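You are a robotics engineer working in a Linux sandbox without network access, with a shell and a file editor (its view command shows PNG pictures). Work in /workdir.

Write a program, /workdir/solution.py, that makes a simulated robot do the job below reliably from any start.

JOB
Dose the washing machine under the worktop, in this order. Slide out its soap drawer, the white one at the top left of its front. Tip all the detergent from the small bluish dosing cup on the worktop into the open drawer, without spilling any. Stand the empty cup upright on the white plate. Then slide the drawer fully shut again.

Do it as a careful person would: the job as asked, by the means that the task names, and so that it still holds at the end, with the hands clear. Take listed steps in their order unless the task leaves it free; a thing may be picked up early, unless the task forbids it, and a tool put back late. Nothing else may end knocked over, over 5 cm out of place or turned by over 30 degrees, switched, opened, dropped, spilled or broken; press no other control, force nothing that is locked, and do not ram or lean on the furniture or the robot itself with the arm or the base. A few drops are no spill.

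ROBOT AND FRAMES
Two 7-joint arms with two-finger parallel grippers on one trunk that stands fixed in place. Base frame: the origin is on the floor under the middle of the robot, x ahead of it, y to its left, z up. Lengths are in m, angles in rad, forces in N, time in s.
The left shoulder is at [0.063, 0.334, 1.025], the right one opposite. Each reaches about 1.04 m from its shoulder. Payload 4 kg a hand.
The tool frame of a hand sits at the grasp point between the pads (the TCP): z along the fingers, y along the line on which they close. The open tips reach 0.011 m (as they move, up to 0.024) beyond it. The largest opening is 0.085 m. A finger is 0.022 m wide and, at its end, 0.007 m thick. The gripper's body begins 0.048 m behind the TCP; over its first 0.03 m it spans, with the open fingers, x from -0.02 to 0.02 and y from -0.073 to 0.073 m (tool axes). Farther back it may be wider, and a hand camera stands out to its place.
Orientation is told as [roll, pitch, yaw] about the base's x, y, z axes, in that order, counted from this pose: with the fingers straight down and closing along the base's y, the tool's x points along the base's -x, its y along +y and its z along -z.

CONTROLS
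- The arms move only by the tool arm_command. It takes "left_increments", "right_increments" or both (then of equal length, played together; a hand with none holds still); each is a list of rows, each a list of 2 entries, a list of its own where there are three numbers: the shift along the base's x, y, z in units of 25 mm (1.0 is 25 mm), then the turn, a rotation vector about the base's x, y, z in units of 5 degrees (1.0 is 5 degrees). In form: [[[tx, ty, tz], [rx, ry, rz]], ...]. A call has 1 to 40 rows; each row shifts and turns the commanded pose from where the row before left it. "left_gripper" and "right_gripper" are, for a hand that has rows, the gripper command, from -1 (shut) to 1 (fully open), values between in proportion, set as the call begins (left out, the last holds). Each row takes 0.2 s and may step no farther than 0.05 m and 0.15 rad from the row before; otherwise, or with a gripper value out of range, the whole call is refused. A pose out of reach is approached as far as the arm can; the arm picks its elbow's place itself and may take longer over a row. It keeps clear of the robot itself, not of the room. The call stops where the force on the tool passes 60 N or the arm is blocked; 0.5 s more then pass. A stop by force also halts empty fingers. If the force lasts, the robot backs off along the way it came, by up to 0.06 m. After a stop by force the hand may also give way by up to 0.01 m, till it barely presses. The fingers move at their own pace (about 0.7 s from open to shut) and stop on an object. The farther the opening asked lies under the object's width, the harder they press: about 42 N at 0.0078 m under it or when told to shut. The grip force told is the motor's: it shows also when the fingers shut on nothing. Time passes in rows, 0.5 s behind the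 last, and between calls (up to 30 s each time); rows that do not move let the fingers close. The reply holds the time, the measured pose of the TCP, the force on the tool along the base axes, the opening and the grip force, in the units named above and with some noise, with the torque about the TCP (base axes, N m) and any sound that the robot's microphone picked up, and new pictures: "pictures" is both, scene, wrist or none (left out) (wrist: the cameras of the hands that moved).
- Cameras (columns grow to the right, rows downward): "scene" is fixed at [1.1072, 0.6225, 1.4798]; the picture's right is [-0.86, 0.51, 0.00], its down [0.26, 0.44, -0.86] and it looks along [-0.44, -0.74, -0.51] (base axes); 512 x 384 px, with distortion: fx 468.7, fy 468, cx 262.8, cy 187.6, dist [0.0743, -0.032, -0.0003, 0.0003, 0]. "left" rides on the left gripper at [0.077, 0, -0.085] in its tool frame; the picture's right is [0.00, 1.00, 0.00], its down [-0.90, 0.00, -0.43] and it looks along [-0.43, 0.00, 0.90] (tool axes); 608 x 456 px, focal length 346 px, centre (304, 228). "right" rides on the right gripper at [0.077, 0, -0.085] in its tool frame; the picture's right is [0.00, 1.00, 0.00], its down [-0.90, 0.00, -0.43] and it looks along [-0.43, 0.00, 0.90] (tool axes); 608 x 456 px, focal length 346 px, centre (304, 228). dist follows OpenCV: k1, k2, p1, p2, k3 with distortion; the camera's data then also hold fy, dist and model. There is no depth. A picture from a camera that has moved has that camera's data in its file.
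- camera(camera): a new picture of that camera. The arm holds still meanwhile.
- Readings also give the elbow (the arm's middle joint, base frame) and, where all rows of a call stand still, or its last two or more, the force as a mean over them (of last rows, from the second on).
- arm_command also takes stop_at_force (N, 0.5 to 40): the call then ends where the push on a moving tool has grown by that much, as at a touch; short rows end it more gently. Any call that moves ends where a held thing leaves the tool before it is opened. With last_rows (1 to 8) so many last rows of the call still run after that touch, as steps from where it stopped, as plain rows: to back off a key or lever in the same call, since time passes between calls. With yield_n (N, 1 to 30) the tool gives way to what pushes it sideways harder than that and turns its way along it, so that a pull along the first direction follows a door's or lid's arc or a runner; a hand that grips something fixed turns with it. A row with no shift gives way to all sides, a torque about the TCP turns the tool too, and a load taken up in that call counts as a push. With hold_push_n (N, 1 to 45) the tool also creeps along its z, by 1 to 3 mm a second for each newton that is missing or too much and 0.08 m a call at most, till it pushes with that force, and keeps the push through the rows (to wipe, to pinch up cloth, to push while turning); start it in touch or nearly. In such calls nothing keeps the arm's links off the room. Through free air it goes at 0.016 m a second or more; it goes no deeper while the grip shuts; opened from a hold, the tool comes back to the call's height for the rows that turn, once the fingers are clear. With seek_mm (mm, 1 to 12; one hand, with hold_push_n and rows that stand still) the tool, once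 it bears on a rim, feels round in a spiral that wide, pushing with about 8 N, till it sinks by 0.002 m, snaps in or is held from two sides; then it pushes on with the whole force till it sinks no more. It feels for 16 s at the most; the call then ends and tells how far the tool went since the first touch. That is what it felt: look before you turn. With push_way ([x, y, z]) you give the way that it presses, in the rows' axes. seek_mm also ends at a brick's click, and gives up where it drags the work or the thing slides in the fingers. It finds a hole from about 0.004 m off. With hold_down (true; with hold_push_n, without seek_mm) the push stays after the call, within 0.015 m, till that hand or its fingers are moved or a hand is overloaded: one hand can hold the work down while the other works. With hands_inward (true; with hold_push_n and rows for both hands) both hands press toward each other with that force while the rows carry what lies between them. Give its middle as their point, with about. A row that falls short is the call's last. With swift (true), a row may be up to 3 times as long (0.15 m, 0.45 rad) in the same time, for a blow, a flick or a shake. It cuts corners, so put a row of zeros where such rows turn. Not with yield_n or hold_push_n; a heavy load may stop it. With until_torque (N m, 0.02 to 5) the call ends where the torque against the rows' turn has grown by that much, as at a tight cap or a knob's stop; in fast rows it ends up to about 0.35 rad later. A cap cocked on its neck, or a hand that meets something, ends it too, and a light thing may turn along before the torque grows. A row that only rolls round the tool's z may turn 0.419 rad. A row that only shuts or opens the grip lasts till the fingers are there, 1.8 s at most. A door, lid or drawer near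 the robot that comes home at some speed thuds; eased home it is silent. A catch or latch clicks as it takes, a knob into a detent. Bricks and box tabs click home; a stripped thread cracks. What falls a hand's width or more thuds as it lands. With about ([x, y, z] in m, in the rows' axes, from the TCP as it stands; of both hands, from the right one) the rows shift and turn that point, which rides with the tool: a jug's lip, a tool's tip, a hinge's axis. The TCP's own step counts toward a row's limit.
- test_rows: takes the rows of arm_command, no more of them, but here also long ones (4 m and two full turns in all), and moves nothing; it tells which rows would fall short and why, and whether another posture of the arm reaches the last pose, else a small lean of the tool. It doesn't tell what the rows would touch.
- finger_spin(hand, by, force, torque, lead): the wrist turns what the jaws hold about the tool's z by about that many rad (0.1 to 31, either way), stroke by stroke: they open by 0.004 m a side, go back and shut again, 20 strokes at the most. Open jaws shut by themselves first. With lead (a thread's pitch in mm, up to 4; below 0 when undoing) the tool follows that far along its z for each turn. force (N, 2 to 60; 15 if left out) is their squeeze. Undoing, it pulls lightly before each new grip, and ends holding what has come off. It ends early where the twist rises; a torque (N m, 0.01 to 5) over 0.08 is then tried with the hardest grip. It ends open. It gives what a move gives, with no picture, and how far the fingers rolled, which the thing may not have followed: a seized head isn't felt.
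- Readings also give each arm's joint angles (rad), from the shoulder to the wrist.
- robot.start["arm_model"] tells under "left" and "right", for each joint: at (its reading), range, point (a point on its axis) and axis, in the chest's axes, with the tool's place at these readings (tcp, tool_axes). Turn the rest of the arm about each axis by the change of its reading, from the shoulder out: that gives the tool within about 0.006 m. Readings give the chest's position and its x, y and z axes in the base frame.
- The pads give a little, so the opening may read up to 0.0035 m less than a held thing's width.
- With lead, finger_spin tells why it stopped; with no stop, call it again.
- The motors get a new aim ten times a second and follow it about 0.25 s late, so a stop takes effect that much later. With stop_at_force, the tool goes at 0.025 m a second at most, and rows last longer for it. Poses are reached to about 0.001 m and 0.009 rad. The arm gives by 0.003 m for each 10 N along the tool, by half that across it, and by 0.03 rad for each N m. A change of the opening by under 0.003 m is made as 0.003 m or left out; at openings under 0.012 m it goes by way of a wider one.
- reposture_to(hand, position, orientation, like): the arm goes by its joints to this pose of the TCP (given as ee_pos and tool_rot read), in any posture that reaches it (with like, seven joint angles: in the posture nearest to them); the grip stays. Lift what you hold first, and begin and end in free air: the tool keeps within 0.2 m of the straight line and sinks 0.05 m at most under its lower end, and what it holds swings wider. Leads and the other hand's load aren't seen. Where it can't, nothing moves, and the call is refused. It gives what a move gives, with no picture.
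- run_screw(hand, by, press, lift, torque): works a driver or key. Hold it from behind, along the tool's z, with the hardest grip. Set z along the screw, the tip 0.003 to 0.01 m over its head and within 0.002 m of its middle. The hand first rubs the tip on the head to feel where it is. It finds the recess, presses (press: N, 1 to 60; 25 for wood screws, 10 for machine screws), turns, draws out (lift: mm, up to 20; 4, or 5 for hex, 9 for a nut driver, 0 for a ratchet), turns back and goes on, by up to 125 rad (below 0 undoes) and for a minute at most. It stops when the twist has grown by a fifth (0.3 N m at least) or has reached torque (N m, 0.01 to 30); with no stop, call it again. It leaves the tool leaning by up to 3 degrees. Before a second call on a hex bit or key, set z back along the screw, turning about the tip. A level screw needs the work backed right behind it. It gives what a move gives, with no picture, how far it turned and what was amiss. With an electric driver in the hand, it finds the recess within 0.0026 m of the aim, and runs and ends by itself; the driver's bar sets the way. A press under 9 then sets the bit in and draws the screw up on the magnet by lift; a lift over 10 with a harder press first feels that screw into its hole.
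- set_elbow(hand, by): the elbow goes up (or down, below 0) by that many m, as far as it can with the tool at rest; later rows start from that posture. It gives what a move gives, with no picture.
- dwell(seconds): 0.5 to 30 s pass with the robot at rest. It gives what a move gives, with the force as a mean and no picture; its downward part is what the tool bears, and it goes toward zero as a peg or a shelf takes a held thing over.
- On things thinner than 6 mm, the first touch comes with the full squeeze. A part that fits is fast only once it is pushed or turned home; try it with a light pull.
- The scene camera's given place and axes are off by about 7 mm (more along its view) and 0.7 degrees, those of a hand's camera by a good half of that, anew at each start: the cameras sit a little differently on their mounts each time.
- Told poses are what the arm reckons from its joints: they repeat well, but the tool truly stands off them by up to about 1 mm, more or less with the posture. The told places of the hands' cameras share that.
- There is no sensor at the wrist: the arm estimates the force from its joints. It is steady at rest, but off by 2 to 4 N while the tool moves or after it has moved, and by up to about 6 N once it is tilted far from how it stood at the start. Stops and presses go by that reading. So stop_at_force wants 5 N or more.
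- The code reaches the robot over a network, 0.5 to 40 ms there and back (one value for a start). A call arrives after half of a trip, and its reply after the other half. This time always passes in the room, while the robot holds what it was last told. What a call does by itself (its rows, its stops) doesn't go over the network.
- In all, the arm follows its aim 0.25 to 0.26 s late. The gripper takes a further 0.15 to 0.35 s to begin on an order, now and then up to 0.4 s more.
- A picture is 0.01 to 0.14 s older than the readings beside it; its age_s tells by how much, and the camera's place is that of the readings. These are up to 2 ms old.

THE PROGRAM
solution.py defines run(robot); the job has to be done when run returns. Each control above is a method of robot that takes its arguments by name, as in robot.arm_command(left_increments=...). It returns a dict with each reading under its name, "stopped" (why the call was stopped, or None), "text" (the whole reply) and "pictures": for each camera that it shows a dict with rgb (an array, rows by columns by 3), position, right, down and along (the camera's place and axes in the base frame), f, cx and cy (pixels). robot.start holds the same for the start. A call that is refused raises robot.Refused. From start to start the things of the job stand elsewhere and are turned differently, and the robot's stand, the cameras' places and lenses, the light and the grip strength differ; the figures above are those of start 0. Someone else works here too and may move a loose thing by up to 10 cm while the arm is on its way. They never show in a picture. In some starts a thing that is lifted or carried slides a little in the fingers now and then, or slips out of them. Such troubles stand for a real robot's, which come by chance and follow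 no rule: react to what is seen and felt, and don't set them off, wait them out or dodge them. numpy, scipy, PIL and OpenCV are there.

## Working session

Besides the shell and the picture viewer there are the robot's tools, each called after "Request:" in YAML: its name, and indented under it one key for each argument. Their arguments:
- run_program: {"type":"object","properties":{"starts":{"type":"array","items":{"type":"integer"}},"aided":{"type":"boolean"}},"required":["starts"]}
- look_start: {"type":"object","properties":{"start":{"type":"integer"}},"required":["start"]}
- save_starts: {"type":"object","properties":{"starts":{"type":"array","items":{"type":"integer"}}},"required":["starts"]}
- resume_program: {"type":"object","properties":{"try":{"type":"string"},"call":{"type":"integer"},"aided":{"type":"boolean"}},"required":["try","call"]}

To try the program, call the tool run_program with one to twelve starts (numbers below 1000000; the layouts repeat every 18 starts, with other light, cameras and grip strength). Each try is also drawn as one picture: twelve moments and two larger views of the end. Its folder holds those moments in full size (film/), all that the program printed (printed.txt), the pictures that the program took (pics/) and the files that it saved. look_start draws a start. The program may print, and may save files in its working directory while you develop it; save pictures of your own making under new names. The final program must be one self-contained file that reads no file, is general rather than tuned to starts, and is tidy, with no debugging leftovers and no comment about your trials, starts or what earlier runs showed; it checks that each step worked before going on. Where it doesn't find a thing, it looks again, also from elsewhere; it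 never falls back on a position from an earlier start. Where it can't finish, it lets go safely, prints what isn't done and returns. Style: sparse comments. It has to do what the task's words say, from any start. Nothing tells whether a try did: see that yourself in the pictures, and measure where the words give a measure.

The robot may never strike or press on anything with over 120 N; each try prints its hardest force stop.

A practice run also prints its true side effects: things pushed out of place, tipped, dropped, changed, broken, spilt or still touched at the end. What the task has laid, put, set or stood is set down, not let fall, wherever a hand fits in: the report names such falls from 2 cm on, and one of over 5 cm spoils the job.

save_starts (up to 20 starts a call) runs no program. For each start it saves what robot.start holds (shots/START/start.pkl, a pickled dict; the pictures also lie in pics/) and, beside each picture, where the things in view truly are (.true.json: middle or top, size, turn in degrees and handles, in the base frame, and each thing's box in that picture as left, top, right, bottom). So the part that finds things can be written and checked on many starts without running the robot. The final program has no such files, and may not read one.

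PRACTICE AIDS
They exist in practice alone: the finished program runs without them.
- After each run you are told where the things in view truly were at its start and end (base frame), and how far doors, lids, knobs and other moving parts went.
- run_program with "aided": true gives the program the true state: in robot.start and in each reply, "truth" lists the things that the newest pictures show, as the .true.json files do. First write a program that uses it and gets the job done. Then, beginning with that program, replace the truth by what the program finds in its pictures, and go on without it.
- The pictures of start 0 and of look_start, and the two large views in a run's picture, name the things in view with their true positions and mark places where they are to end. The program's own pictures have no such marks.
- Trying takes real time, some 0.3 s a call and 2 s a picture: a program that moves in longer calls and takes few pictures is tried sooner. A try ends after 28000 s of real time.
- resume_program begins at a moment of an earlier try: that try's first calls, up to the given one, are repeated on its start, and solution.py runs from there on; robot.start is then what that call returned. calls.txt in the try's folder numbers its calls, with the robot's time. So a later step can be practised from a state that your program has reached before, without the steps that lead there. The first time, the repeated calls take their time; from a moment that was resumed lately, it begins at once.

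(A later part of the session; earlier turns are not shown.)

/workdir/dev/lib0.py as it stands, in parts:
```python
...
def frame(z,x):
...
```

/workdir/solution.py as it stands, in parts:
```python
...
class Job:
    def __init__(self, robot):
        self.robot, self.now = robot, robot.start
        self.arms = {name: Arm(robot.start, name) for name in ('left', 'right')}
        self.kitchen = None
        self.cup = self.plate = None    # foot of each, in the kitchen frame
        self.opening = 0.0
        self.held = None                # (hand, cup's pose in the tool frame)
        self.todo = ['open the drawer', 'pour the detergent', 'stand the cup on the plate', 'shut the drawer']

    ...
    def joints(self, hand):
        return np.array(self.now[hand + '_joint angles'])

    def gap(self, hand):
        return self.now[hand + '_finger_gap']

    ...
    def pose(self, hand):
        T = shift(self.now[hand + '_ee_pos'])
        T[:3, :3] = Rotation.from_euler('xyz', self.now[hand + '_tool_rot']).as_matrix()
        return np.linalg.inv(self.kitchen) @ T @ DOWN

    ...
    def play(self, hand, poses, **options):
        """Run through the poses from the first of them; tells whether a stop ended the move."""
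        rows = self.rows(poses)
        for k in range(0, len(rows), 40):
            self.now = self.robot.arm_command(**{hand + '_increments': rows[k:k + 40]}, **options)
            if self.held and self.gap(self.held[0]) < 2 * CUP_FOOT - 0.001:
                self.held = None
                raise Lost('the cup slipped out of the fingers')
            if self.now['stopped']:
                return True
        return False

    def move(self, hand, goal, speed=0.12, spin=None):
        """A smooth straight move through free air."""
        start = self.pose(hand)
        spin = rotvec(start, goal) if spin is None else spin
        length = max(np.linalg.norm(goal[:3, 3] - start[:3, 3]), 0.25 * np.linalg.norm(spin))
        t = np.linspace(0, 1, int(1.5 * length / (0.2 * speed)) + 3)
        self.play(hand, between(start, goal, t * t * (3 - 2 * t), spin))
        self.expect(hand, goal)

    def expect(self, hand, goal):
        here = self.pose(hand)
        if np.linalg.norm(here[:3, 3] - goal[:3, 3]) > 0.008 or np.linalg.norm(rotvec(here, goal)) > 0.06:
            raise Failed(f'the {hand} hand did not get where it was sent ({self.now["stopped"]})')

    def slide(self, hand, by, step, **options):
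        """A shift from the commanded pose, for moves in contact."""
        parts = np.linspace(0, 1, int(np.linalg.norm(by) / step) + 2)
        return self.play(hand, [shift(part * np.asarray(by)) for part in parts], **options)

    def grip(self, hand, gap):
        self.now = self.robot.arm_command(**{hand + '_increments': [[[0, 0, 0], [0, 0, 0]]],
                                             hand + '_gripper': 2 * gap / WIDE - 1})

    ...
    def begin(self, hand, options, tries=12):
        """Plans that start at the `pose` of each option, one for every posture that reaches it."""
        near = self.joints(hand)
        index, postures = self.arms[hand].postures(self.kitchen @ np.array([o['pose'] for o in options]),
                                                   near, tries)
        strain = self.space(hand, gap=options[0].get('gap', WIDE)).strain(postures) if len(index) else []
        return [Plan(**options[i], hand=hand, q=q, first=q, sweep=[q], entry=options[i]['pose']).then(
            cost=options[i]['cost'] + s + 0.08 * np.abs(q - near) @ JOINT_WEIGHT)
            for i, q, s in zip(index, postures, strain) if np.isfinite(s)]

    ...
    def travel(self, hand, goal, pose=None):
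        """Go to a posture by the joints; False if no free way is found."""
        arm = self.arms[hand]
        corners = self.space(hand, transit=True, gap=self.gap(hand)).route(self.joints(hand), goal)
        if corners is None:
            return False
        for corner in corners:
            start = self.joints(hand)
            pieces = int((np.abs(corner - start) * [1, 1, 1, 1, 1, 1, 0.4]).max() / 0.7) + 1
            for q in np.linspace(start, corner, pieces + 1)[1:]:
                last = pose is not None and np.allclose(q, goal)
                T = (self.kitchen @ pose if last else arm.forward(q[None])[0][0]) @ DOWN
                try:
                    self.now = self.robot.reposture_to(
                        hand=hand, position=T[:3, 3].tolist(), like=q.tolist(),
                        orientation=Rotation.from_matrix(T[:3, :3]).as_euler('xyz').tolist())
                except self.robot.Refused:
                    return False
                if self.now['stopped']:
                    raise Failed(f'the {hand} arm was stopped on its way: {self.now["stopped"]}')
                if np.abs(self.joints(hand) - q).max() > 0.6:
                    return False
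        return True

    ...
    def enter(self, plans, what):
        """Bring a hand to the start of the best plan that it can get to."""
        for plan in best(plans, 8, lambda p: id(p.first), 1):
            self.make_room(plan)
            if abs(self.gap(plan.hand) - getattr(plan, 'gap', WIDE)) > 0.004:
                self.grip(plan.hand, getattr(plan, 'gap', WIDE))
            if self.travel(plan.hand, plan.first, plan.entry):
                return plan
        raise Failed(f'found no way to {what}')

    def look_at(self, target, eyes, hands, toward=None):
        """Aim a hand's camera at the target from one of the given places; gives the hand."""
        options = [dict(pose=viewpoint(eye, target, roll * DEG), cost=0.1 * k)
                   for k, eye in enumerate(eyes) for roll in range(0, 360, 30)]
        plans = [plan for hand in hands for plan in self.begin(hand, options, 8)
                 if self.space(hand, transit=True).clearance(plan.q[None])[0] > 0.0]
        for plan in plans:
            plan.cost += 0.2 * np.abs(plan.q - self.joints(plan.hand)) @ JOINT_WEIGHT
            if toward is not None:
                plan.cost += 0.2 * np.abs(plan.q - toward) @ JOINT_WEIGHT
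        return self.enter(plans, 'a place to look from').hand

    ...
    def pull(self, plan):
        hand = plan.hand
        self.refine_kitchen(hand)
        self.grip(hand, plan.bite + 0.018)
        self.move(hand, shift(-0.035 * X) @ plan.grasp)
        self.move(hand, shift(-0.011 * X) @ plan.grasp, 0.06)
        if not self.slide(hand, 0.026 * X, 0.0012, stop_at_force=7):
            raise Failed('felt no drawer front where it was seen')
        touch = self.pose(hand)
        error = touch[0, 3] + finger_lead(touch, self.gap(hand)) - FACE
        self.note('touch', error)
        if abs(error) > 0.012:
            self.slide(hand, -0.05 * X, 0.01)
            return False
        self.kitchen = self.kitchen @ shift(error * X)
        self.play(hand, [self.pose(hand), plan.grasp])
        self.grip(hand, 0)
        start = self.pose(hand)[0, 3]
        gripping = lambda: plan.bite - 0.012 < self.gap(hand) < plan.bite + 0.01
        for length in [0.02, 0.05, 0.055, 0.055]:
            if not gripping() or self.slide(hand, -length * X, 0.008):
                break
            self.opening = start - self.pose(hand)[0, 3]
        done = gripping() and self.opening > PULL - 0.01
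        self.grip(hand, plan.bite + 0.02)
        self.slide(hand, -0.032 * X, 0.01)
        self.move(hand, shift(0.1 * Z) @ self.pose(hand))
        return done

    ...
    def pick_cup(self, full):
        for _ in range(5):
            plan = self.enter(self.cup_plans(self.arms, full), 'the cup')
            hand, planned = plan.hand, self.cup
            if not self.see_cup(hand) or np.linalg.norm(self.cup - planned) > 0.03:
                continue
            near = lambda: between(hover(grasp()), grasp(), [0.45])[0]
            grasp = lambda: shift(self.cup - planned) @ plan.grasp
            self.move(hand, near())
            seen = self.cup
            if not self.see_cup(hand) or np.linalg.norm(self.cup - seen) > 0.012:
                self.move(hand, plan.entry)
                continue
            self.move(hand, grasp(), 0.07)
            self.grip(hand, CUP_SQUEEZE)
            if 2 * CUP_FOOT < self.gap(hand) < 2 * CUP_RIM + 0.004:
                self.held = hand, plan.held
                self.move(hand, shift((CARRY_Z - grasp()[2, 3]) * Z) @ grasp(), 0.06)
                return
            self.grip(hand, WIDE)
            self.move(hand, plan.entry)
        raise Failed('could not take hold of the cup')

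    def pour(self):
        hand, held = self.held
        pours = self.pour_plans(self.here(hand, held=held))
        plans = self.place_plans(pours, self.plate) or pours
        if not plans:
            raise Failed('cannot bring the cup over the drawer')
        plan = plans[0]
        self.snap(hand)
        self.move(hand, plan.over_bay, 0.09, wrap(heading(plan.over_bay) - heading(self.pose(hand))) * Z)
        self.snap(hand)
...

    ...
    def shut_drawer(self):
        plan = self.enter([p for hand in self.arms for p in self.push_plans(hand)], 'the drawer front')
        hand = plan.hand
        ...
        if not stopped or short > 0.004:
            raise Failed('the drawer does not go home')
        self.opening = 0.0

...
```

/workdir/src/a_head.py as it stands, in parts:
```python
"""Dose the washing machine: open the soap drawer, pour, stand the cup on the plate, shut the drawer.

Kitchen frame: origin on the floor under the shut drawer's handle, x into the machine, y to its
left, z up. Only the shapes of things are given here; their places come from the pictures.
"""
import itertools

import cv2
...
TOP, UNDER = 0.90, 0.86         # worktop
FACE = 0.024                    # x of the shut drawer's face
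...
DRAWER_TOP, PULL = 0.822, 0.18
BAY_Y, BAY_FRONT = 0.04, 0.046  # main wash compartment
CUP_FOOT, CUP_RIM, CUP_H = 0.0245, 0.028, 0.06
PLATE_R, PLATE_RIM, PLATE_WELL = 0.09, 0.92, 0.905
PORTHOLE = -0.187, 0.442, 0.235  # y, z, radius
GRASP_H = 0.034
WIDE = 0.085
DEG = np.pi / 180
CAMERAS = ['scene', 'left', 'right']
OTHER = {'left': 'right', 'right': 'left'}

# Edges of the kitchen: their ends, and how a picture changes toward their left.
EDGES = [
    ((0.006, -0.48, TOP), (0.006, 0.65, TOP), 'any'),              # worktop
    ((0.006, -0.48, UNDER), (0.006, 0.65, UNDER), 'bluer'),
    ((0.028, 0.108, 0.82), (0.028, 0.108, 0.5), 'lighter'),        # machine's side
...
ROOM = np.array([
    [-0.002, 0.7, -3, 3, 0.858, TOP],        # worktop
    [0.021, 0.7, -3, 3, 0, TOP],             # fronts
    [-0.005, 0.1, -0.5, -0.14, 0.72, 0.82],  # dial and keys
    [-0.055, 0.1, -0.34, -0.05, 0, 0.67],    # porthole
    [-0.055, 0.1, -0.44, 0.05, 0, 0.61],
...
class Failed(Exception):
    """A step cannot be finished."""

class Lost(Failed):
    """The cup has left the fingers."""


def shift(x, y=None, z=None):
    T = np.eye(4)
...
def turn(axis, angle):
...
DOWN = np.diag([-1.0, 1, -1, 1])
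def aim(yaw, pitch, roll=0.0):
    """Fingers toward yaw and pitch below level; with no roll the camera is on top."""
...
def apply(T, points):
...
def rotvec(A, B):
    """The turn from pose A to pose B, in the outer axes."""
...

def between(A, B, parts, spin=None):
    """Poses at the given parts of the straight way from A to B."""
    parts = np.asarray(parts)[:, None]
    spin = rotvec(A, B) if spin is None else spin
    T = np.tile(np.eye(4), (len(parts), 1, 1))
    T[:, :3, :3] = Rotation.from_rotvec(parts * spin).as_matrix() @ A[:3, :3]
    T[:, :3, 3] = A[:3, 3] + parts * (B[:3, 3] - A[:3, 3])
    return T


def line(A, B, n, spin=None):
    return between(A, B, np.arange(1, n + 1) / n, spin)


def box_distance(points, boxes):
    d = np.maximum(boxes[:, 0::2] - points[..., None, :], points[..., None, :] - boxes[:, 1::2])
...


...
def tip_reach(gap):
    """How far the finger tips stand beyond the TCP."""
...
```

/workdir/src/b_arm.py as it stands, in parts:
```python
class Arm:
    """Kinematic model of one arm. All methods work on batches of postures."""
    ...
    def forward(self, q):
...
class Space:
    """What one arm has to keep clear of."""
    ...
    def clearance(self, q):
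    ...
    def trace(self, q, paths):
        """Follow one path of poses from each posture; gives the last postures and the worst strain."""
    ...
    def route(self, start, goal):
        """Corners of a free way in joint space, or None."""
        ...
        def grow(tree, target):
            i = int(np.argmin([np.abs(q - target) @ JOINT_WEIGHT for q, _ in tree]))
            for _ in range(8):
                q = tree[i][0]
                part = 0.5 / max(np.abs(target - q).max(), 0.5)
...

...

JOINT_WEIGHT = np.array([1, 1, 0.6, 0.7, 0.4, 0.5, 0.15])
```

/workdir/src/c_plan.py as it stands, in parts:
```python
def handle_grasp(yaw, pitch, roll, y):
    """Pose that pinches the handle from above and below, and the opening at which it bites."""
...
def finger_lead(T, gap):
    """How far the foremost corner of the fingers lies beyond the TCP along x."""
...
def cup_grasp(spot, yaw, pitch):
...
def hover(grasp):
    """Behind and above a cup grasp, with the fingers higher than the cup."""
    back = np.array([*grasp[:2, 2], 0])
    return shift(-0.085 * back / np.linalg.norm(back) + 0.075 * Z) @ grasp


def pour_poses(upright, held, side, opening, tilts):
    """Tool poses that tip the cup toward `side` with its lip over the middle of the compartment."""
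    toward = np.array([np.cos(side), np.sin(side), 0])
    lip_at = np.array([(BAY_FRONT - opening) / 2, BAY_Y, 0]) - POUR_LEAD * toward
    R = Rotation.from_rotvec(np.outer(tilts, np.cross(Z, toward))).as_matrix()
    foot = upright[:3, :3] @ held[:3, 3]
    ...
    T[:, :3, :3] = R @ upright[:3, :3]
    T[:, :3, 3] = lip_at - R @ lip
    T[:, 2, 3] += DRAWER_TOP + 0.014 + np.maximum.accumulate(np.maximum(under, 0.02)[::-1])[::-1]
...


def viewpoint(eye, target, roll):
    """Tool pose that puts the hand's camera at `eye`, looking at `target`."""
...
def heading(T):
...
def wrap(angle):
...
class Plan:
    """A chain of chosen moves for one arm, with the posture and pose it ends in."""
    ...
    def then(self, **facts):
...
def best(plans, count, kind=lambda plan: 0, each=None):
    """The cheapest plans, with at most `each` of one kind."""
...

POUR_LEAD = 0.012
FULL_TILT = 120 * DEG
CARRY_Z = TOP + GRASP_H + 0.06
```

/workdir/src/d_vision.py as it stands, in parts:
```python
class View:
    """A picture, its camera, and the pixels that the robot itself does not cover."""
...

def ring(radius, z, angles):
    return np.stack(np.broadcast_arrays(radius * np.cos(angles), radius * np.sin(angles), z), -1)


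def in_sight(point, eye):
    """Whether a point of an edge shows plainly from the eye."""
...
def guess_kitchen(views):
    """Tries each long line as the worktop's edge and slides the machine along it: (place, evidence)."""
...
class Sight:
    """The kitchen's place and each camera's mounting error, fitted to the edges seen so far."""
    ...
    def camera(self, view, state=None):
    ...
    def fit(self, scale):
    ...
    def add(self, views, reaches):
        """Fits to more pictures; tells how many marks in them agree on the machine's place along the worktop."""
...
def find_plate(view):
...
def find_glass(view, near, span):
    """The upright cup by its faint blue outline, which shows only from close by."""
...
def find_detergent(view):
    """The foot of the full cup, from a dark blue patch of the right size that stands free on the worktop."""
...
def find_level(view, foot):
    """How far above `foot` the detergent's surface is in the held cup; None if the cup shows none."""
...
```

View /workdir/start0/pics/000_scene.png

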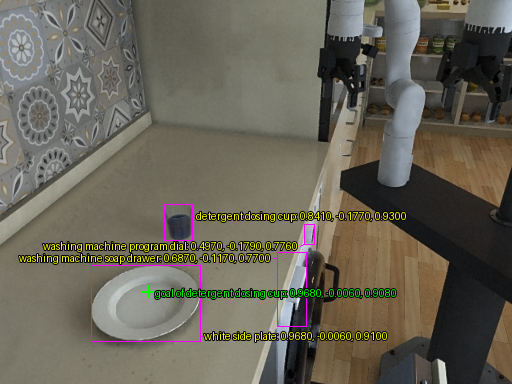

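```bash
cd /workdir && grep -c REFUSED runs/00[89]*/log.txt | tr '\n' ' '; echo; grep -l "heard: click" runs/00[89]*/log.txt | wc -l; grep -h -B1 REFUSED runs/00[89]*/log.txt | cut -c1-170; grep -h "stopped in row" runs/009_start0/log.txt | cut -c100-400
mkdir -p old && cp -r src old/src_aided
python - <<'EOF'
import re
p='/workdir/src/a_head.py'; s=open(p).read()
s=s.replace("""GRASP_H = 0.034
WIDE = 0.085
DEG = np.pi / 180
""","""
DEG = np.pi / 180
WIDE, CUP_SQUEEZE = 0.085, 0.041  # finger openings
GRASP_H = 0.034
CARRY_Z = TOP + GRASP_H + 0.06
POUR_LEAD, FULL_TILT = 0.012, 120 * DEG
JOINT_WEIGHT = np.array([1, 1, 0.6, 0.7, 0.4, 0.5, 0.15])
""")
s=s.replace("""class Lost(Failed):
    \"\"\"The cup has left the fingers.\"\"\"


""","")
s=s.replace("""def box_distance(""","""def apart(a, b):
    return np.hypot(*np.subtract(a, b)[:2])


def box_distance(""")
open(p,'w').write(s)
p='/workdir/src/b_arm.py'; s=open(p).read()
s=s[:s.index('\n\nJOINT_WEIGHT')]
open(p,'w').write(s)
p='/workdir/src/c_plan.py'; s=open(p).read()
s=s[:s.index('\n\nPOUR_LEAD = ')]
open(p,'w').write(s)
EOF
cat > src/e_job.py <<'EOF'


class Body:
    """The robot's readings, pictures and plain moves; poses are in the kitchen frame."""

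    def __init__(self, robot):
        self.robot, self.now = robot, robot.start
        self.arms = {hand: Arm(robot.start, hand) for hand in OTHER}
        self.sight = Sight([0, 0, 0])
        self.busy = None    # the hand that last moved near something
        self.held = None    # (hand, the cup's pose in the tool frame)

    @property
    def kitchen(self):
        return self.sight.kitchen()

    def joints(self, hand):
        return np.array(self.now[hand + '_joint angles'])

    def gap(self, hand):
        return self.now[hand + '_finger_gap']

    def pose(self, hand):
        T = shift(self.now[hand + '_ee_pos'])
        T[:3, :3] = Rotation.from_euler('xyz', self.now[hand + '_tool_rot']).as_matrix()
        return np.linalg.inv(self.kitchen) @ T @ DOWN

    def view(self, name, picture=None):
        balls, radii = [], []
        for hand, arm in self.arms.items():
            centres, sizes, _ = Space(arm, np.eye(4), [], [], self.gap(hand)).balls(self.joints(hand)[None])
            shown = 9 if hand == name else None
            balls += [*centres[0, :shown]]
            radii += [*sizes[:shown]]
        picture = picture or self.robot.camera(camera=name)['pictures'][name]
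        view = View(name, picture, np.array(balls), np.array(radii))
        view.pose = self.sight.camera(view)
        return view

    def play(self, hand, poses, **options):
        """Runs through the poses from the first of them; tells whether a stop ended the move."""
        poses, self.busy = self.kitchen @ np.asarray(poses), hand
        rows = np.stack([np.diff(poses[:, :3, 3], axis=0) / 0.025, rotvec(poses[:-1], poses[1:]) / (5 * DEG)], 1)
        for k in range(0, len(rows), 40):
            self.now = self.robot.arm_command(**{hand + '_increments': rows[k:k + 40].tolist()}, **options)
            if self.held and self.gap(self.held[0]) < CUP_SQUEEZE + 0.0025:
                self.held = None
                raise Failed('the cup slipped out of the fingers')
            if self.now['stopped']:
                return True
        return False

    def at(self, hand, goal):
        here = self.pose(hand)
        return np.linalg.norm(here[:3, 3] - goal[:3, 3]) < 0.008 and np.linalg.norm(rotvec(here, goal)) < 0.06

    def move(self, hand, goal, speed=0.12):
        """A smooth straight move through free air."""
        start = self.pose(hand)
        length = max(np.linalg.norm(goal[:3, 3] - start[:3, 3]), 0.25 * np.linalg.norm(rotvec(start, goal)))
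        t = np.linspace(0, 1, int(1.5 * length / (0.2 * speed)) + 3)
        self.play(hand, between(start, goal, t * t * (3 - 2 * t)))
        if not self.at(hand, goal):
            raise Failed(f'the {hand} hand did not get where it was sent')

    def slide(self, hand, by, step, **options):
        """A shift from the commanded pose, for moves in contact."""
        parts = np.linspace(0, 1, int(np.linalg.norm(by) / step) + 2)
        return self.play(hand, [shift(part * by) for part in parts], **options)

    def touch(self, hand, way, length, force):
        """Feels along a way; tells whether the hand was stopped twice in the same place."""
        start, last = self.pose(hand)[:3, 3], -1
        for _ in range(5):
            if not self.slide(hand, (length - max(last, 0)) * way, 0.001, stop_at_force=force):
                break
            gone = (self.pose(hand)[:3, 3] - start) @ way
            if gone < last + 0.002:
                return True
            last = gone
        return False

    def grip(self, hand, gap):
        self.now = self.robot.arm_command(**{hand + '_increments': [[[0, 0, 0], [0, 0, 0]]],
                                             hand + '_gripper': 2 * min(gap, WIDE) / WIDE - 1})

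    def withdraw(self):
        """Opens the empty hand that worked last and draws it back, then up."""
        hand = self.busy
        if hand and not self.held:
            self.grip(hand, self.gap(hand) + 0.03)
            self.slide(hand, -0.07 * ring(1, 0, heading(self.pose(hand))), 0.005, stop_at_force=15)
            self.slide(hand, 0.07 * Z, 0.005, stop_at_force=15)
            self.busy = None


class Planner(Body):
    """Chooses hands, grasps and ways for the things as they are known to stand."""

    def __init__(self, robot):
        super().__init__(robot)
        self.cup = self.plate = None    # the foot of each
        self.opening = 0.0

    def shoulder(self, hand):
        return apply(np.linalg.inv(self.kitchen), self.arms[hand].shoulder)

    def bearing(self, hand, spot):
        return np.arctan2(*(spot - self.shoulder(hand))[1::-1])

    def space(self, hand, *, cup=True, drawer=True, transit=False, **hand_state):
        boxes = [*ROOM]
        if drawer and self.opening > 0.005:
            boxes.append([FACE - self.opening, 0.1, -0.105, 0.105, 0.728, DRAWER_TOP])
        if drawer:
            boxes.append([-0.002 - self.opening, 0.1, -0.06, 0.06, 0.742, 0.765])
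        if transit:
            boxes.append([0.02, 0.7, -3, 3, 0, TOP + CUP_H])
        for spot, r, top in [(self.plate, PLATE_R, PLATE_RIM),
                             (self.cup if cup else None, CUP_RIM + 0.015, TOP + 0.08)]:
            if spot is not None:
                boxes += [[spot[0] - a, spot[0] + a, spot[1] - b, spot[1] + b, 0, top]
                          for a, b in r * np.array([[1, 0.55], [0.55, 1], [0.8, 0.8]])]
        other = self.arms[OTHER[hand]]
        rods = [(other.shoulder - 0.3 * Z, other.shoulder + 0.3 * Z, 0.08)]
        if transit:
            T, joints, _ = other.forward(self.joints(other.name)[None])
            chain = [other.shoulder, joints[0, 3], joints[0, 5], T[0, :3, 3]]
            rods += [(a, b, 0.09) for a, b in zip(chain, chain[1:])]
        return Space(self.arms[hand], self.kitchen, np.array(boxes), rods, **hand_state)

    def begin(self, hand, options, gap=WIDE, tries=12):
        """Plans that start at the `pose` of each option, one for every posture that reaches it."""
        near, goals = self.joints(hand), self.kitchen @ np.array([option['pose'] for option in options])
        index, postures = self.arms[hand].postures(goals, near, tries)
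        strain = self.space(hand, gap=gap).strain(postures) if len(index) else []
        return [Plan(**options[i], hand=hand, gap=gap, q=q, first=q, sweep=[q], entry=options[i]['pose']).then(
            cost=options[i]['cost'] + s + 0.08 * np.abs(q - near) @ JOINT_WEIGHT)
            for i, q, s in zip(index, postures, strain) if np.isfinite(s)]

    def holding(self):
        """The plan that starts where the hand with the cup is."""
        hand, held = self.held
        q = self.joints(hand)
        return [Plan(hand=hand, held=held, q=q, first=q, sweep=[q], pose=self.pose(hand), cost=0)]

    def extend(self, plans, space, options):
        """Carries each plan on along each of the paths that `options` gives for it."""
        tries = [(plan, option) for plan in plans for option in options(plan)]
        if not tries:
            return []
        q, strain = space.trace(np.array([plan.q for plan, _ in tries]),
                                self.kitchen @ np.array([option['path'] for _, option in tries]))
        return [plan.then(**option).then(q=q[k], sweep=plan.sweep + [q[k]], pose=option['path'][-1],
                                         cost=plan.cost + strain[k] + option.get('cost', 0))
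                for k, (plan, option) in enumerate(tries) if np.isfinite(strain[k])]

    def pull_plans(self, hand):
        options = []
        for yaw, pitch, roll, y in itertools.product([0, 15, -15, 30, -30, 42, -42, 54, -54], [0, 10, 18, 24],
                                                     [90, -90], [0, 0.03, -0.03]):
            grasp, bite = handle_grasp(yaw * DEG, pitch * DEG, roll * DEG, y)
            options.append(dict(pose=shift(-0.07, 0, 0.02) @ grasp, grasp=grasp, bite=bite,
                                cost=(bite - 0.02) ** 2 * 5e3 + (yaw / 70) ** 2 + 8 * abs(y)))

        def paths(plan):
            out = shift(-PULL - 0.03, 0, 0) @ plan.grasp
            yield dict(path=np.concatenate([[shift(-0.04 * X) @ plan.grasp, plan.grasp],
                                            line(plan.grasp, out, 5), line(out, shift(0.1 * Z) @ out, 2)]))
        space = self.space(hand, drawer=False, gap=0.05, pads=False)
        return self.extend(self.begin(hand, options, 0.05), space, paths)

    def push_plans(self, hand):
        options = []
        for yaw, pitch, roll, y in itertools.product([0, 20, -20, 38, -38, 52, -52], [15, 28, 40],
                                                     [0, 90, -90, 180], [0, 0.04, -0.04]):
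            T = aim(yaw * DEG, pitch * DEG, roll * DEG)
            home = shift(FACE - finger_lead(T, 0), y, 0.797 - tip_reach(0) * T[2, 2]) @ T
            options.append(dict(pose=shift(-self.opening - 0.035, 0, 0.08) @ home, home=home,
                                cost=(yaw / 45) ** 2 + (pitch / 50) ** 2 + 8 * abs(y)))

        def paths(plan):
            low = shift(-0.08 * Z) @ plan.pose
            yield dict(path=np.concatenate([line(plan.pose, low, 2), line(low, plan.home, 5),
                                            [shift(-0.12 * X) @ plan.home]]))
        return self.extend(self.begin(hand, options, 0), self.space(hand, drawer=False, gap=0, pads=False), paths)

    def grasp_plans(self, hand):
        options = []
        for yaw, pitch in itertools.product([*HEADINGS, self.bearing(hand, self.cup)], [22, 28, 36, 46]):
            grasp = cup_grasp(self.cup, yaw, pitch * DEG)
            options.append(dict(pose=hover(grasp), grasp=grasp, held=np.linalg.inv(grasp) @ shift(self.cup),
                                cost=abs(pitch - 26) / 60))

        def paths(plan):
            yield dict(path=np.concatenate([line(plan.pose, plan.grasp, 3), line(plan.grasp, raised(plan.grasp), 2)]))
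        plans = self.extend(self.begin(hand, options), self.space(hand, cup=False), paths)
        return best(plans, 60, lambda p: id(p.grasp), 3)

    def carries(self, plan, spot, yaws):
        """Level ways for the held cup to above a spot, and the turn that each takes."""
        for spin in wrap(np.array(yaws) - heading(plan.pose)):
            if abs(spin) < 150 * DEG:
                end = raised(turn(Z, spin) @ plan.pose)
                end[:2, 3] = (spot - end[:3, :3] @ plan.held[:3, 3])[:2]
                yield line(plan.pose, end, 10), abs(spin)

    def pour_plans(self, plans):
        if not plans:
            return []
        hand, bay = plans[0].hand, bay_middle(self.opening)
        space = self.space(hand, cup=False, gap=2 * CUP_RIM, held=plans[0].held)

        def carries(plan):
            for path, spin in self.carries(plan, bay, [*HEADINGS, self.bearing(hand, bay)]):
                yield dict(path=path, over_bay=path[-1], cost=0.15 * spin)

        def pours(plan):
            for side in np.array([90, -90, 68, -68, 45, -45, 110, -110]) * DEG:
                toward = heading(plan.pose) + side
                path = pour_poses(plan.pose, plan.held, toward, self.opening, np.linspace(0, FULL_TILT, 10))
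                yield dict(path=np.concatenate([line(plan.pose, path[0], 3), path[1:]]), toward=toward,
                           cost=0.6 * abs(abs(side) - 80 * DEG) + 15 * (path[-1, 2, 3] - TOP), poised=plan.q)
        plans = best(self.extend(plans, space, carries), 150, lambda p: id(p.first), 5)
        plans = best(self.extend(plans, space, pours), 60, lambda p: id(p.first), 4)
        return [plan.then(q=plan.poised, pose=plan.over_bay) for plan in plans]

    def place_plans(self, plans, spot):
        """Ways to stand the cup on a spot, or a little short of it where the arm ends."""
        if not plans:
            return []
        hand = plans[0].hand
        away = self.bearing(hand, spot)

        def paths(plan):
            for short in [0, 0.009, 0.018, 0.035, 0.06]:
                yaws = [away] if short else [*HEADINGS, away]
                for path, spin in self.carries(plan, spot - ring(short, 0, away), yaws):
                    down = shift((spot[2] + 0.003 - (path[-1] @ plan.held)[2, 3]) * Z) @ path[-1]
                    yield dict(path=np.concatenate([path, line(path[-1], down, 2), line(down, hover(down), 3)]),
                               over_spot=path[-1], cost=0.15 * spin + 60 * short + 10 * (short > 0.02))
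        return best(self.extend(plans, self.space(hand, cup=False), paths), 20, lambda p: id(p.first), 1)

    def free_spots(self):
        """Places on the worktop well clear of the plate, first those that both hands reach best."""
        spots = [np.array([x, y, TOP]) for x in (0.12, 0.2) for y in np.arange(-0.35, 0.5, 0.07)]
        return sorted((spot for spot in spots if apart(spot, self.plate) > 0.23),
                      key=lambda spot: max(apart(spot, self.shoulder(hand)) for hand in self.arms))

    def travel(self, hand, goal, pose=None):
        """Goes to a posture by the joints; False if no free way is found."""
        arm = self.arms[hand]
        corners = self.space(hand, transit=True, gap=self.gap(hand)).route(self.joints(hand), goal)
        for corner in corners or []:
            start = self.joints(hand)
            pieces = int((np.abs(corner - start) * [1, 1, 1, 1, 1, 1, 0.4]).max() / 0.7) + 1
            for q in np.linspace(start, corner, pieces + 1)[1:]:
                last = pose is not None and np.allclose(q, goal)
                T = (self.kitchen @ pose if last else arm.forward(q[None])[0][0]) @ DOWN
                try:
                    self.now = self.robot.reposture_to(
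                        hand=hand, position=T[:3, 3].tolist(), like=q.tolist(),
                        orientation=Rotation.from_matrix(T[:3, :3]).as_euler('xyz').tolist())
                except self.robot.Refused:
                    return False
                if self.now['stopped']:
                    raise Failed(f'the {hand} arm was stopped on its way')
                if np.abs(self.joints(hand) - q).max() > 0.6:
                    return False
        return corners is not None

    def make_room(self, plan):
        """Swings the idle arm away from where the plan takes the other."""
        hand = OTHER[plan.hand]
        space, now = self.space(hand, transit=True), self.joints(hand)
        sweep = np.linspace(plan.sweep, plan.sweep[1:] + [plan.q], 3, False).reshape(-1, 7)
        swept, swept_radii, _ = self.space(plan.hand).balls(sweep)
        rests = np.array([now] + [[swing, lean, 0, 1.6, 0, 1.5 - lean, np.clip(now[6], -2.5, 2.5)]
                                  for swing in np.arange(-2.6, 2.7, 0.2) for lean in (0, -0.25)])
        balls, radii, _ = space.balls(rests)
        room = np.linalg.norm(balls[:, :, None, None] - swept, axis=-1) - radii[:, None, None] - swept_radii
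        cost = 20 * np.maximum(0.16 - room.min((1, 2, 3)), 0) + 0.3 * np.abs(rests - now) @ JOINT_WEIGHT
        cost[1:] += np.where(space.clearance(rests[1:]) < 0.035, np.inf, 0.4)
        for k in np.argsort(cost)[:6]:
            if k == 0 or (np.isfinite(cost[k]) and self.travel(hand, rests[k])):
                return

    def enter(self, plans, what):
        """Brings a hand to the start of the best plan that it can get to."""
        self.busy = None
        for plan in best(plans, 8, lambda p: id(p.first), 1):
            self.make_room(plan)
            if abs(self.gap(plan.hand) - plan.gap) > 0.004:
                self.grip(plan.hand, plan.gap)
            if self.travel(plan.hand, plan.first, plan.entry):
                return plan
        raise Failed(f'found no way to {what}')

    def look_at(self, target, eyes, onward=None):
        """A picture of the target from one of the given places, if asked on the way to a plan's start."""
        options = [dict(pose=viewpoint(eye, target, roll * DEG), cost=0.1 * k)
                   for k, eye in enumerate(eyes) for roll in range(0, 360, 30)]
        plans = []
        for hand in [onward.hand] if onward else self.arms:
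            space, ends = self.space(hand, transit=True), [self.joints(hand)] + ([onward.first] if onward else [])
            for plan in self.begin(hand, options, tries=8):
                room = space.clearance(plan.q[None])[0]
                plan.cost += 0.2 * (np.abs(plan.q - ends) @ JOINT_WEIGHT).sum() + 40 * max(0.05 - room, 0)
                plans += [plan] * bool(room > 0.01)
        return self.view(self.enter(plans, 'a place to look from').hand)
EOF
cat > src/f_steps.py <<'EOF'


class Job(Planner):
    def __init__(self, robot):
        super().__init__(robot)
        self.full = True
        self.level = None   # height of the detergent in the cup
        self.bites = []     # handle grasps already tried

    def survey(self):
        """Finds the machine roughly from where the hands are, then exactly from close by."""
        views = [self.view(name, self.robot.start['pictures'][name]) for name in CAMERAS]
        homes = {hand: self.pose(hand) for hand in self.arms}
        place, evidence = guess_kitchen(views)
        for axis in (-Y, Y, X, -X):
            if evidence < 15:
                for hand, home in homes.items():
                    self.move(hand, shift(home[:3, 3]) @ turn(axis, 20 * DEG) @ shift(-home[:3, 3]) @ home)
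                    views.append(self.view(hand))
                    self.move(hand, home)
                place, evidence = guess_kitchen(views)
        if place is None:
            raise Failed('the washing machine is not in sight')
        for side in (-0.05, -0.18, 0.06):
            self.sight = Sight(place)
            onward = best([plan for hand in self.arms for plan in self.pull_plans(hand)], 1)
            for plan in onward:
                self.make_room(plan)
            eyes = [(x, side + y, z) for x, z in [(-0.26, 0.95), (-0.26, 1.03), (-0.2, 1.03)] for y in (0, 0.1, -0.1)]
            if self.sight.add([self.look_at((FACE, -0.05, 0.77), eyes, *onward)], [0.045, 0.015, 0.006]) >= 6:
                self.sight.add(views, [0.02, 0.01])
                views[0].pose = self.sight.camera(views[0])
                self.spot_cup(views[0])
                self.spot_plate(views[0])
                return
        raise Failed('the soap drawer cannot be made out')

    def spot_cup(self, view, exact=False):
        """Notes where the picture shows the cup; tells whether it does."""
        score, blob = find_detergent(view) if self.full else (0, None)
        blob = blob if score > 0.2 else None
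        if view.name != 'scene':
            for near, span, least in [(self.cup, 0.02, 0.5), (blob, 0.03, 0.42), (self.cup, 0.12, 0.42)]:
                score, spot = (0, None) if near is None else find_glass(view, near, span)
                if score > least:
                    self.cup = spot
                    return True
        if blob is not None:
            self.cup = blob
        return blob is not None and not exact

    def spot_plate(self, view):
        score, spot = find_plate(view)
        found = score > 0.5 or (score > 0.35 and self.plate is not None and apart(spot, self.plate) < 0.045)
        if found:
            self.plate = spot
        return found

    def search(self, spot, last, what):
        """Looks for a thing with the fixed camera, then with a hand from places along the worktop."""
        if spot(self.view('scene')):
            return
        targets = [] if last is None else [last]
        for target in targets + [np.array([0.22, y, TOP]) for y in (0, -0.25, 0.25, 0.5)]:
            eyes = [target + ring(-back, up, yaw * DEG)
                    for back, up in [(0.2, 0.3), (0.32, 0.32)] for yaw in (0, 35, -35, 65, -65)]
            with contextlib.suppress(Failed):
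                if spot(self.look_at(target, eyes)) or spot(self.view('scene')):
                    return
        raise Failed(f'the {what} is nowhere to be seen')

    def open_drawer(self):
        if self.opening > 0.003:
            self.shut_drawer()
        plans = [plan for hand in self.arms for plan in self.pull_plans(hand)]
        plan = self.enter([p for p in plans if p.bite not in self.bites] or plans, 'the drawer')
        hand = plan.hand
        self.bites.append(plan.bite)
        self.sight.add([self.view(hand)], [0.008, 0.004])
        self.grip(hand, plan.bite + 0.018)
        self.move(hand, shift(-0.035 * X) @ plan.grasp)
        self.move(hand, shift(-0.011 * X) @ plan.grasp, 0.06)
        felt = self.touch(hand, X, 0.026, 7)
        tip = self.pose(hand)[:3, 3] + finger_lead(self.pose(hand), self.gap(hand)) * X
        if not felt or abs(tip[0] - FACE) > 0.012:
            raise Failed('felt no drawer front where it was seen')
        self.sight.touches.append(apply(self.kitchen, tip))
        self.sight.fit(2)
        self.play(hand, [self.pose(hand), plan.grasp])
        self.grip(hand, 0)
        start, gripped = self.pose(hand)[0, 3], self.gap(hand)
        if not -0.012 < gripped - plan.bite < 0.01:
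            raise Failed('the fingers missed the handle')
        for part in (0.11, 0.28, 0.305, 0.305):
            stopped = self.slide(hand, -part * PULL * X, 0.008)
            self.opening = start - self.pose(hand)[0, 3]
            if stopped or self.gap(hand) < gripped - 0.006:
                raise Failed('the handle did not stay in the fingers')
        if self.opening < PULL - 0.01:
            raise Failed('the drawer is not far enough out')
        self.grip(hand, plan.bite + 0.02)
        self.slide(hand, -0.032 * X, 0.01)
        self.slide(hand, 0.1 * Z, 0.015)

    def pick_cup(self):
        scene = self.view('scene')
        self.spot_cup(scene)
        if not self.spot_plate(scene) and self.plate is None:
            self.search(self.spot_plate, None, 'plate')
        if self.cup is None:
            self.search(self.spot_cup, None, 'cup')
        for _ in range(6):
            ways = [self.grasp_plans(hand) for hand in self.arms]
            ways = [self.pour_plans(way) for way in ways] if self.full else ways
            plans = [plan for way in ways for plan in self.place_plans(way, self.plate)]
            if self.take_cup(self.enter(plans or sum(ways, []), 'the cup')):
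                return
        raise Failed('could not take hold of the cup')

    def take_cup(self, plan):
        """Closes in on the cup, looking again on the way; False if it is not where the plan has it."""
        hand, planned = plan.hand, self.cup
        for part, slack in [(0.45, 0.02), (1, 0.012)]:
            aimed = self.cup
            seen = self.spot_cup(self.view(hand), exact=True)
            if not seen or apart(self.cup, aimed) > slack:
                self.move(hand, plan.entry)
                if self.cup is aimed:
                    self.search(self.spot_cup, aimed, 'cup')
                return False
            grasp = shift(self.cup - planned) @ plan.grasp
            self.move(hand, between(hover(grasp), grasp, [part])[0], 0.08)
        aimed = self.cup
        if not self.spot_cup(self.view(hand), exact=True) or apart(self.cup, aimed) < 0.01:
            self.grip(hand, CUP_SQUEEZE)
            if 2 * CUP_FOOT - 0.003 < self.gap(hand) < 2 * CUP_RIM + 0.004:
                self.held = hand, plan.held
                self.level = self.measure_level()
                return True
            self.grip(hand, WIDE)
        self.move(hand, hover(grasp), 0.08)
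        return False

    def cup_in_hand(self):
        hand, held = self.held
        return (self.pose(hand) @ held)[:3, 3]

    def measure_level(self):
        return find_level(self.view(self.held[0]), self.cup_in_hand())

    def follow_slide(self):
        """Tells from the detergent's surface how far the cup has slid in the fingers, and allows for it."""
        hand, held = self.held
        level = None if self.level is None else self.measure_level()
        if level is not None and abs(level - self.level) > 0.003:
            self.held = hand, held @ shift(np.clip(level - self.level, -0.02, 0.02) * Z)
        if self.pose(hand)[2, 3] - self.cup_in_hand()[2] > CUP_H - 0.008:
            self.put_aside()
            raise Failed('the cup slid too far in the fingers')

    def lift(self):
        hand = self.held[0]
        if not self.at(hand, raised(self.pose(hand))):
            self.move(hand, raised(self.pose(hand)), 0.06)

    def carry_to(self, spots):
        """Brings the held cup above the first of the spots that it reaches; tells whether there is one."""
        self.lift()
        for spot in spots:
            for plan in self.place_plans(self.holding(), spot):
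                self.move(plan.hand, plan.over_spot, 0.1)
                return True
        return False

    def lower(self, z):
        hand = self.held[0]
        self.move(hand, shift((z + 0.025 - self.cup_in_hand()[2]) * Z) @ self.pose(hand), 0.08)

    def feel_down(self):
        if not self.touch(self.held[0], -Z, 0.045, 6):
            raise Failed('felt nothing under the cup')

    def let_go(self, z):
        hand = self.held[0]
        self.cup, self.held = np.r_[self.cup_in_hand()[:2], z], None
        self.grip(hand, WIDE)
        self.move(hand, hover(self.pose(hand)), 0.08)

    def put_aside(self):
        if not self.carry_to(self.free_spots()):
            raise Failed('found no place to set the cup down')
        self.lower(TOP)
        self.feel_down()
        self.let_go(TOP)

    def dose(self):
        if not self.held:
            self.pick_cup()
        self.lift()
        self.follow_slide()
        pours = self.pour_plans(self.holding())
        plans = self.place_plans(pours, self.plate) or pours
        if not plans:
            self.put_aside()
            raise Failed('cannot bring the cup over the drawer')
        self.move(plans[0].hand, plans[0].over_bay, 0.09)
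        self.follow_slide()
        self.pour(plans[0])
        self.spot_plate(self.view('scene'))
        if not self.carry_to([self.plate, *self.free_spots()]):
            raise Failed('cannot bring the cup back over the worktop')
        self.full = self.measure_level() is not None
        if self.full:
            raise Failed('detergent is left in the cup')

    def pour(self, plan):
        hand, held = self.held
        tilts = np.r_[0, 1, 3:24:3, 24:96:1.5, 96:121:3] * DEG
        path = pour_poses(plan.over_bay, held, plan.toward, self.opening, tilts)
        self.move(hand, path[0], 0.07)
        self.level = None
        self.play(hand, path)
        self.now = self.robot.dwell(seconds=5)
        reached = np.argmin(np.linalg.norm(rotvec(self.pose(hand), path), axis=1))
        self.play(hand, [self.pose(hand), *path[reached:0:-3], path[0]])
        self.move(hand, plan.over_bay)
        if tilts[reached] < FULL_TILT - 8 * DEG:
            raise Failed('the cup could not be tipped far enough')

    def plate_stays(self, aimed, slack):
        """Whether the plate is still where the held cup is being taken; if not, finds it anew."""
        hand = self.held[0]
        if self.spot_plate(self.view(hand)):
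            return apart(self.plate, aimed) < slack
        if self.spot_plate(self.view('scene')) and apart(self.plate, aimed) > 0.045:
            return False
        for side in np.array([0, 50, -50]) * DEG:
            self.carry_to([aimed - ring(0.14, 0, self.bearing(hand, aimed) + side)])
            if self.spot_plate(self.view(hand)) or self.spot_plate(self.view('scene')):
                return False
        self.put_aside()
        self.search(self.spot_plate, aimed, 'plate')
        raise Failed('lost sight of the plate')

    def stand_cup(self):
        if not self.held:
            self.pick_cup()
        hand = self.held[0]
        for _ in range(7):
            aimed = self.plate
            carried = self.carry_to([aimed])
            if carried and not self.plate_stays(aimed, 0.006):
                continue
            if not carried or apart(self.cup_in_hand(), aimed) > 0.022:
                self.put_aside()
                raise Failed('cannot reach the middle of the plate')
            self.lower(PLATE_WELL)
            if not self.plate_stays(aimed, 0.012):
                continue
            self.feel_down()
            if self.plate_stays(aimed, 0.015):
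                self.let_go(PLATE_WELL)
                return self.check_stands(hand)
        raise Failed('the plate is not where the cup comes down')

    def check_stands(self, hand):
        for step in (0.05 * Z, -0.03 * ring(1, 0, heading(self.pose(hand)))):
            view = self.view(hand)
            stands = self.spot_plate(view) and self.spot_cup(view, exact=True) and apart(self.cup, self.plate) < 0.035
            self.slide(hand, step, 0.015)
            if stands:
                return
        raise Failed('the cup is not seen standing on the plate')

    def shut_drawer(self):
        plan = self.enter([p for hand in self.arms for p in self.push_plans(hand)], 'the drawer front')
        hand = plan.hand
        self.move(hand, shift(-0.08 * Z) @ plan.entry)
        self.move(hand, shift(-0.012 * X) @ plan.home, 0.05)
        home = self.touch(hand, X, 0.026, 10)
        self.opening = max(plan.home[0, 3] - self.pose(hand)[0, 3], 0)
        self.slide(hand, -0.12 * X, 0.015)
        if not home or self.opening > 0.004:
            raise Failed('the drawer does not go home')
        self.opening = 0.0

    def attempt(self, step, tries=4):
        for left in reversed(range(tries)):
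            try:
                return step()
            except Failed as trouble:
                if not left:
                    raise
                print(f'Trying again: {trouble}.')
                self.withdraw()


def run(robot):
    job = Job(robot)
    steps = [('open the drawer', job.open_drawer), ('pour the detergent', job.dose),
             ('stand the cup on the plate', job.stand_cup), ('shut the drawer', job.shut_drawer)]
    try:
        job.survey()
        while steps:
            job.attempt(steps[0][1])
            del steps[0]
        print('Done.')
    except (Failed, robot.Refused) as trouble:
        with contextlib.suppress(Failed, robot.Refused):
            job.put_aside() if job.held else job.withdraw()
        print(f'Stopped: {trouble}. Not done: {", ".join(name for name, _ in steps)}.')
EOF
python - <<'EOF'
p='/workdir/src/a_head.py'; s=open(p).read()
s=s.replace("import itertools\n","import contextlib\nimport itertools\n")
s=s.replace("JOINT_WEIGHT =","HEADINGS = np.arange(-120, 121, 15) * DEG\nJOINT_WEIGHT =")
s=s.replace('''def between(A, B, parts, spin=None):
    """Poses at the given parts of the straight way from A to B."""
    parts = np.asarray(parts)[:, None]
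    spin = rotvec(A, B) if spin is None else spin
    T = np.tile(np.eye(4), (len(parts), 1, 1))
    T[:, :3, :3] = Rotation.from_rotvec(parts * spin).as_matrix() @ A[:3, :3]''','''def between(A, B, parts):
    """Poses at the given parts of the straight way from A to B."""
    parts = np.asarray(parts)[:, None]
    T = np.tile(np.eye(4), (len(parts), 1, 1))
    T[:, :3, :3] = Rotation.from_rotvec(parts * rotvec(A, B)).as_matrix() @ A[:3, :3]''')
s=s.replace('''def line(A, B, n, spin=None):
    return between(A, B, np.arange(1, n + 1) / n, spin)
''','''def line(A, B, n):
    return between(A, B, np.arange(1, n + 1) / n)


def ring(radius, z, angles):
    return np.stack(np.broadcast_arrays(radius * np.cos(angles), radius * np.sin(angles), z), -1)
''')
open(p,'w').write(s)
p='/workdir/src/d_vision.py'; s=open(p).read()
s=s.replace('''def ring(radius, z, angles):
    return np.stack(np.broadcast_arrays(radius * np.cos(angles), radius * np.sin(angles), z), -1)


''','')
open(p,'w').write(s)
p='/workdir/src/c_plan.py'; s=open(p).read()
s=s.replace('''    back = np.array([*grasp[:2, 2], 0])
    return shift(-0.085 * back / np.linalg.norm(back) + 0.075 * Z) @ grasp
''','''    return shift(ring(-0.085, 0.075, heading(grasp))) @ grasp


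def raised(pose):
    return shift((CARRY_Z - pose[2, 3]) * Z) @ pose


def bay_middle(opening):
    return np.array([(BAY_FRONT - opening) / 2, BAY_Y, 0])
''')
s=s.replace('''    toward = np.array([np.cos(side), np.sin(side), 0])
    lip_at = np.array([(BAY_FRONT - opening) / 2, BAY_Y, 0]) - POUR_LEAD * toward
''','''    toward = ring(1, 0, side)
''').replace("T[:, :3, 3] = lip_at - R @ lip","T[:, :3, 3] = bay_middle(opening) - POUR_LEAD * toward - R @ lip")
open(p,'w').write(s)
EOF
cat > dev/log_shim.py <<'EOF'


# ---- practice logging ----
import pickle as _pk, sys as _s
class _Log:
    def __init__(s, r): s.r = r; s.start = r.start; s.Refused = r.Refused; s.n = 0; s.rec = []; s.now = r.start; s.job = None; s.h = 'left'
    def out(s, *a): print(*a, file=open('log.txt', 'a'))
    def __getattr__(s, name):
        def call(**a):
            s.n += 1
            fr = _s._getframe(1); tags = []
            while fr: tags.append(fr.f_code.co_name); fr = fr.f_back
            tag = next((t for t in tags if t not in ('play', 'move', 'slide', 'grip', 'view', 'travel', 'enter')), '')
            try: d = getattr(s.r, name)(**a)
            except s.r.Refused as e:
                s.out(s.n, name, "REFUSED", e, np.round(a.get('like', 0), 2)); raise
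            j = s.job
            if 't' in d and name != 'test_rows':
                s.now = d
                h = s.h = a.get('hand') or ('left' if 'left_increments' in a else 'right' if 'right_increments' in a else None) or s.h
                extra = [l[:60] for l in d['text'].split('\n') if not l.startswith(('t:', 'left_', 'right_', 'chest')) and 'joints allow' not in l]
                j.now = d
                s.out(s.n, tag, name[:3], h[0], 't', d['t'], 'p', j.pose(h)[:3, 3].round(4), 'F', (j.kitchen[:3, :3].T @ d[h + '_ft_force']).round(1), 'gap', d[h + '_finger_gap'], d[h + '_gripper_force'], 'q', np.round(d[h + '_joint angles'], 2),
                      ('like', np.abs(np.array(a['like']) - d[h + '_joint angles']).max().round(2)) if 'like' in a else '', *extra)
            for c, p in (d.get('pictures') or {}).items():
                p = dict(p); p['rgb'] = cv2.imencode('.png', p['rgb'])[1]
                s.out(s.n, tag, 'picture', c)
                s.rec.append(dict(n=s.n, cam=c, pic=p, truth=d.get('truth'), now={k: v for k, v in s.now.items() if k not in ('pictures', 'truth')}, tags=tags, kitchen=j.kitchen, state=j.sight.state, opening=j.opening, held=j.held, cup=j.cup, plate=j.plate))
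            return d
        return call
_run, _Job = run, Job
class Job(_Job):
    def __init__(s, robot): super().__init__(robot); robot.job = s
def _wrap(f, name):
    def g(*a, **k):
        r = f(*a, **k)
        print('   #', name, *[np.round(x, 4) if x is not None else x for x in (r if isinstance(r, tuple) else [r])], file=open('log.txt', 'a'))
        return r
    return g
for _n in ['guess_kitchen', 'find_plate', 'find_glass', 'find_detergent', 'find_level']: globals()[_n] = _wrap(globals()[_n], _n)
Sight.add = _wrap(Sight.add, 'marks')
def run(robot):
    np.set_printoptions(suppress=True, linewidth=200, legacy='1.25')
    L = _Log(robot)
    try: _run(L)
    finally:
        _pk.dump(L.rec, open('rec.pkl', 'wb')); _pk.dump(dict(start=robot.start, kitchen=L.job.kitchen, state=L.job.sight.state, cup=L.job.cup, plate=L.job.plate), open('end.pkl', 'wb'))
EOF
cat > dev/build.sh <<'EOF'
cd /workdir; cat src/a_head.py src/b_arm.py src/c_plan.py src/d_vision.py src/e_job.py src/f_steps.py > final.py
if [ "$1" = final ]; then cp final.py solution.py; else cat final.py dev/log_shim.py $1 > solution.py; fi
python -m pyflakes final.py 2>/dev/null; python -c "import solution"; wc -l final.py
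EOF
bash dev/build.sh
```

```text
runs/008_start10/log.txt:0 runs/008_start11/log.txt:0 runs/008_start2/log.txt:0 runs/008_start3/log.txt:0 runs/008_start4/log.txt:0 runs/008_start9/log.txt:0 runs/009_start0/log.txt:2 runs/009_start1/log.txt:0 runs/009_start12/log.txt:0 runs/009_start13/log.txt:0 runs/009_start14/log.txt:1 runs/009_start15/log.txt:0 runs/009_start16/log.txt:0 runs/009_start17/log.txt:0 runs/009_start5/log.txt:0 runs/009_start6/log.txt:0 runs/009_start7/log.txt:0 runs/009_start8/log.txt:0 
13
63 repos r t 142.0 p [-0.0988 -0.0717  1.0337] F [ 0.1 -0.2 -2. ] gap 0.0 31.3 q [ 1.2   0.68  0.41  1.22  0.46  1.45 -1.31] ('like', 0.01)
64 reposture_to REFUSED it found no way there; nothing moved
65 repos r t 143.9 p [-0.0229  0.022   1.0472] F [-0.6  0.1 -2.1] gap 0.0 31.5 q [ 1.19  0.98  0.48  1.03  0.86  1.43 -1.61] ('like', 0.01)
66 reposture_to REFUSED it found no way there; nothing moved
--
63 repos r t 134.8 p [-0.0461 -0.0998  1.1139] F [ 1.  -1.8  3.9] gap 0.0 29.1 q [1.22 0.86 0.81 0.97 0.46 1.54 1.83] ('like', 0.06)
64 reposture_to REFUSED it found no way there; nothing moved
   1.48  1.52  1.24 -1.1 ]  stopped in row 18 (right hand): the force on the tool changed by as much as was asked; the commanded pose now lies on the row's line, as far along as the tool got
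.44  0.39  0.47  0.87]  stopped in row 34 (left hand): the force on the tool changed by as much as was asked; the commanded pose now lies on the row's line, as far along as the tool got
  1.14 -2.41 -1.18  0.88]  heard: click stopped in row 22 (right hand): the force on the tool changed by as much as was asked; the commanded pose now lies on the row's line, as far along as the tool got
1288 final.py
```

```bash
cd /workdir && python - <<'EOF'
p='src/e_job.py'; s=open(p).read()
s=s.replace("""        self.held = None    # (hand, the cup's pose in the tool frame)
""","""        self.held = None    # (hand, the cup's pose in the tool frame)
        self.cup = self.plate = None    # the foot of each
        self.opening = 0.0
""")
s=s.replace("""    def __init__(self, robot):
        super().__init__(robot)
        self.cup = self.plate = None    # the foot of each
        self.opening = 0.0

""","")
s=s.replace("""    def view(self, name""","""    def cup_in_hand(self):
        hand, held = self.held
        return (self.pose(hand) @ held)[:3, 3]

    def view(self, name""")
s=s.replace("""                self.held = None
                raise""","""                self.cup, self.held = np.r_[self.cup_in_hand()[:2], TOP], None
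                raise""")
open(p,'w').write(s)
p='src/f_steps.py'; s=open(p).read()
s=s.replace("""    def cup_in_hand(self):
        hand, held = self.held
        return (self.pose(hand) @ held)[:3, 3]

""","")
open(p,'w').write(s)
EOF
bash dev/build.sh
```

```text
1285 final.py
```

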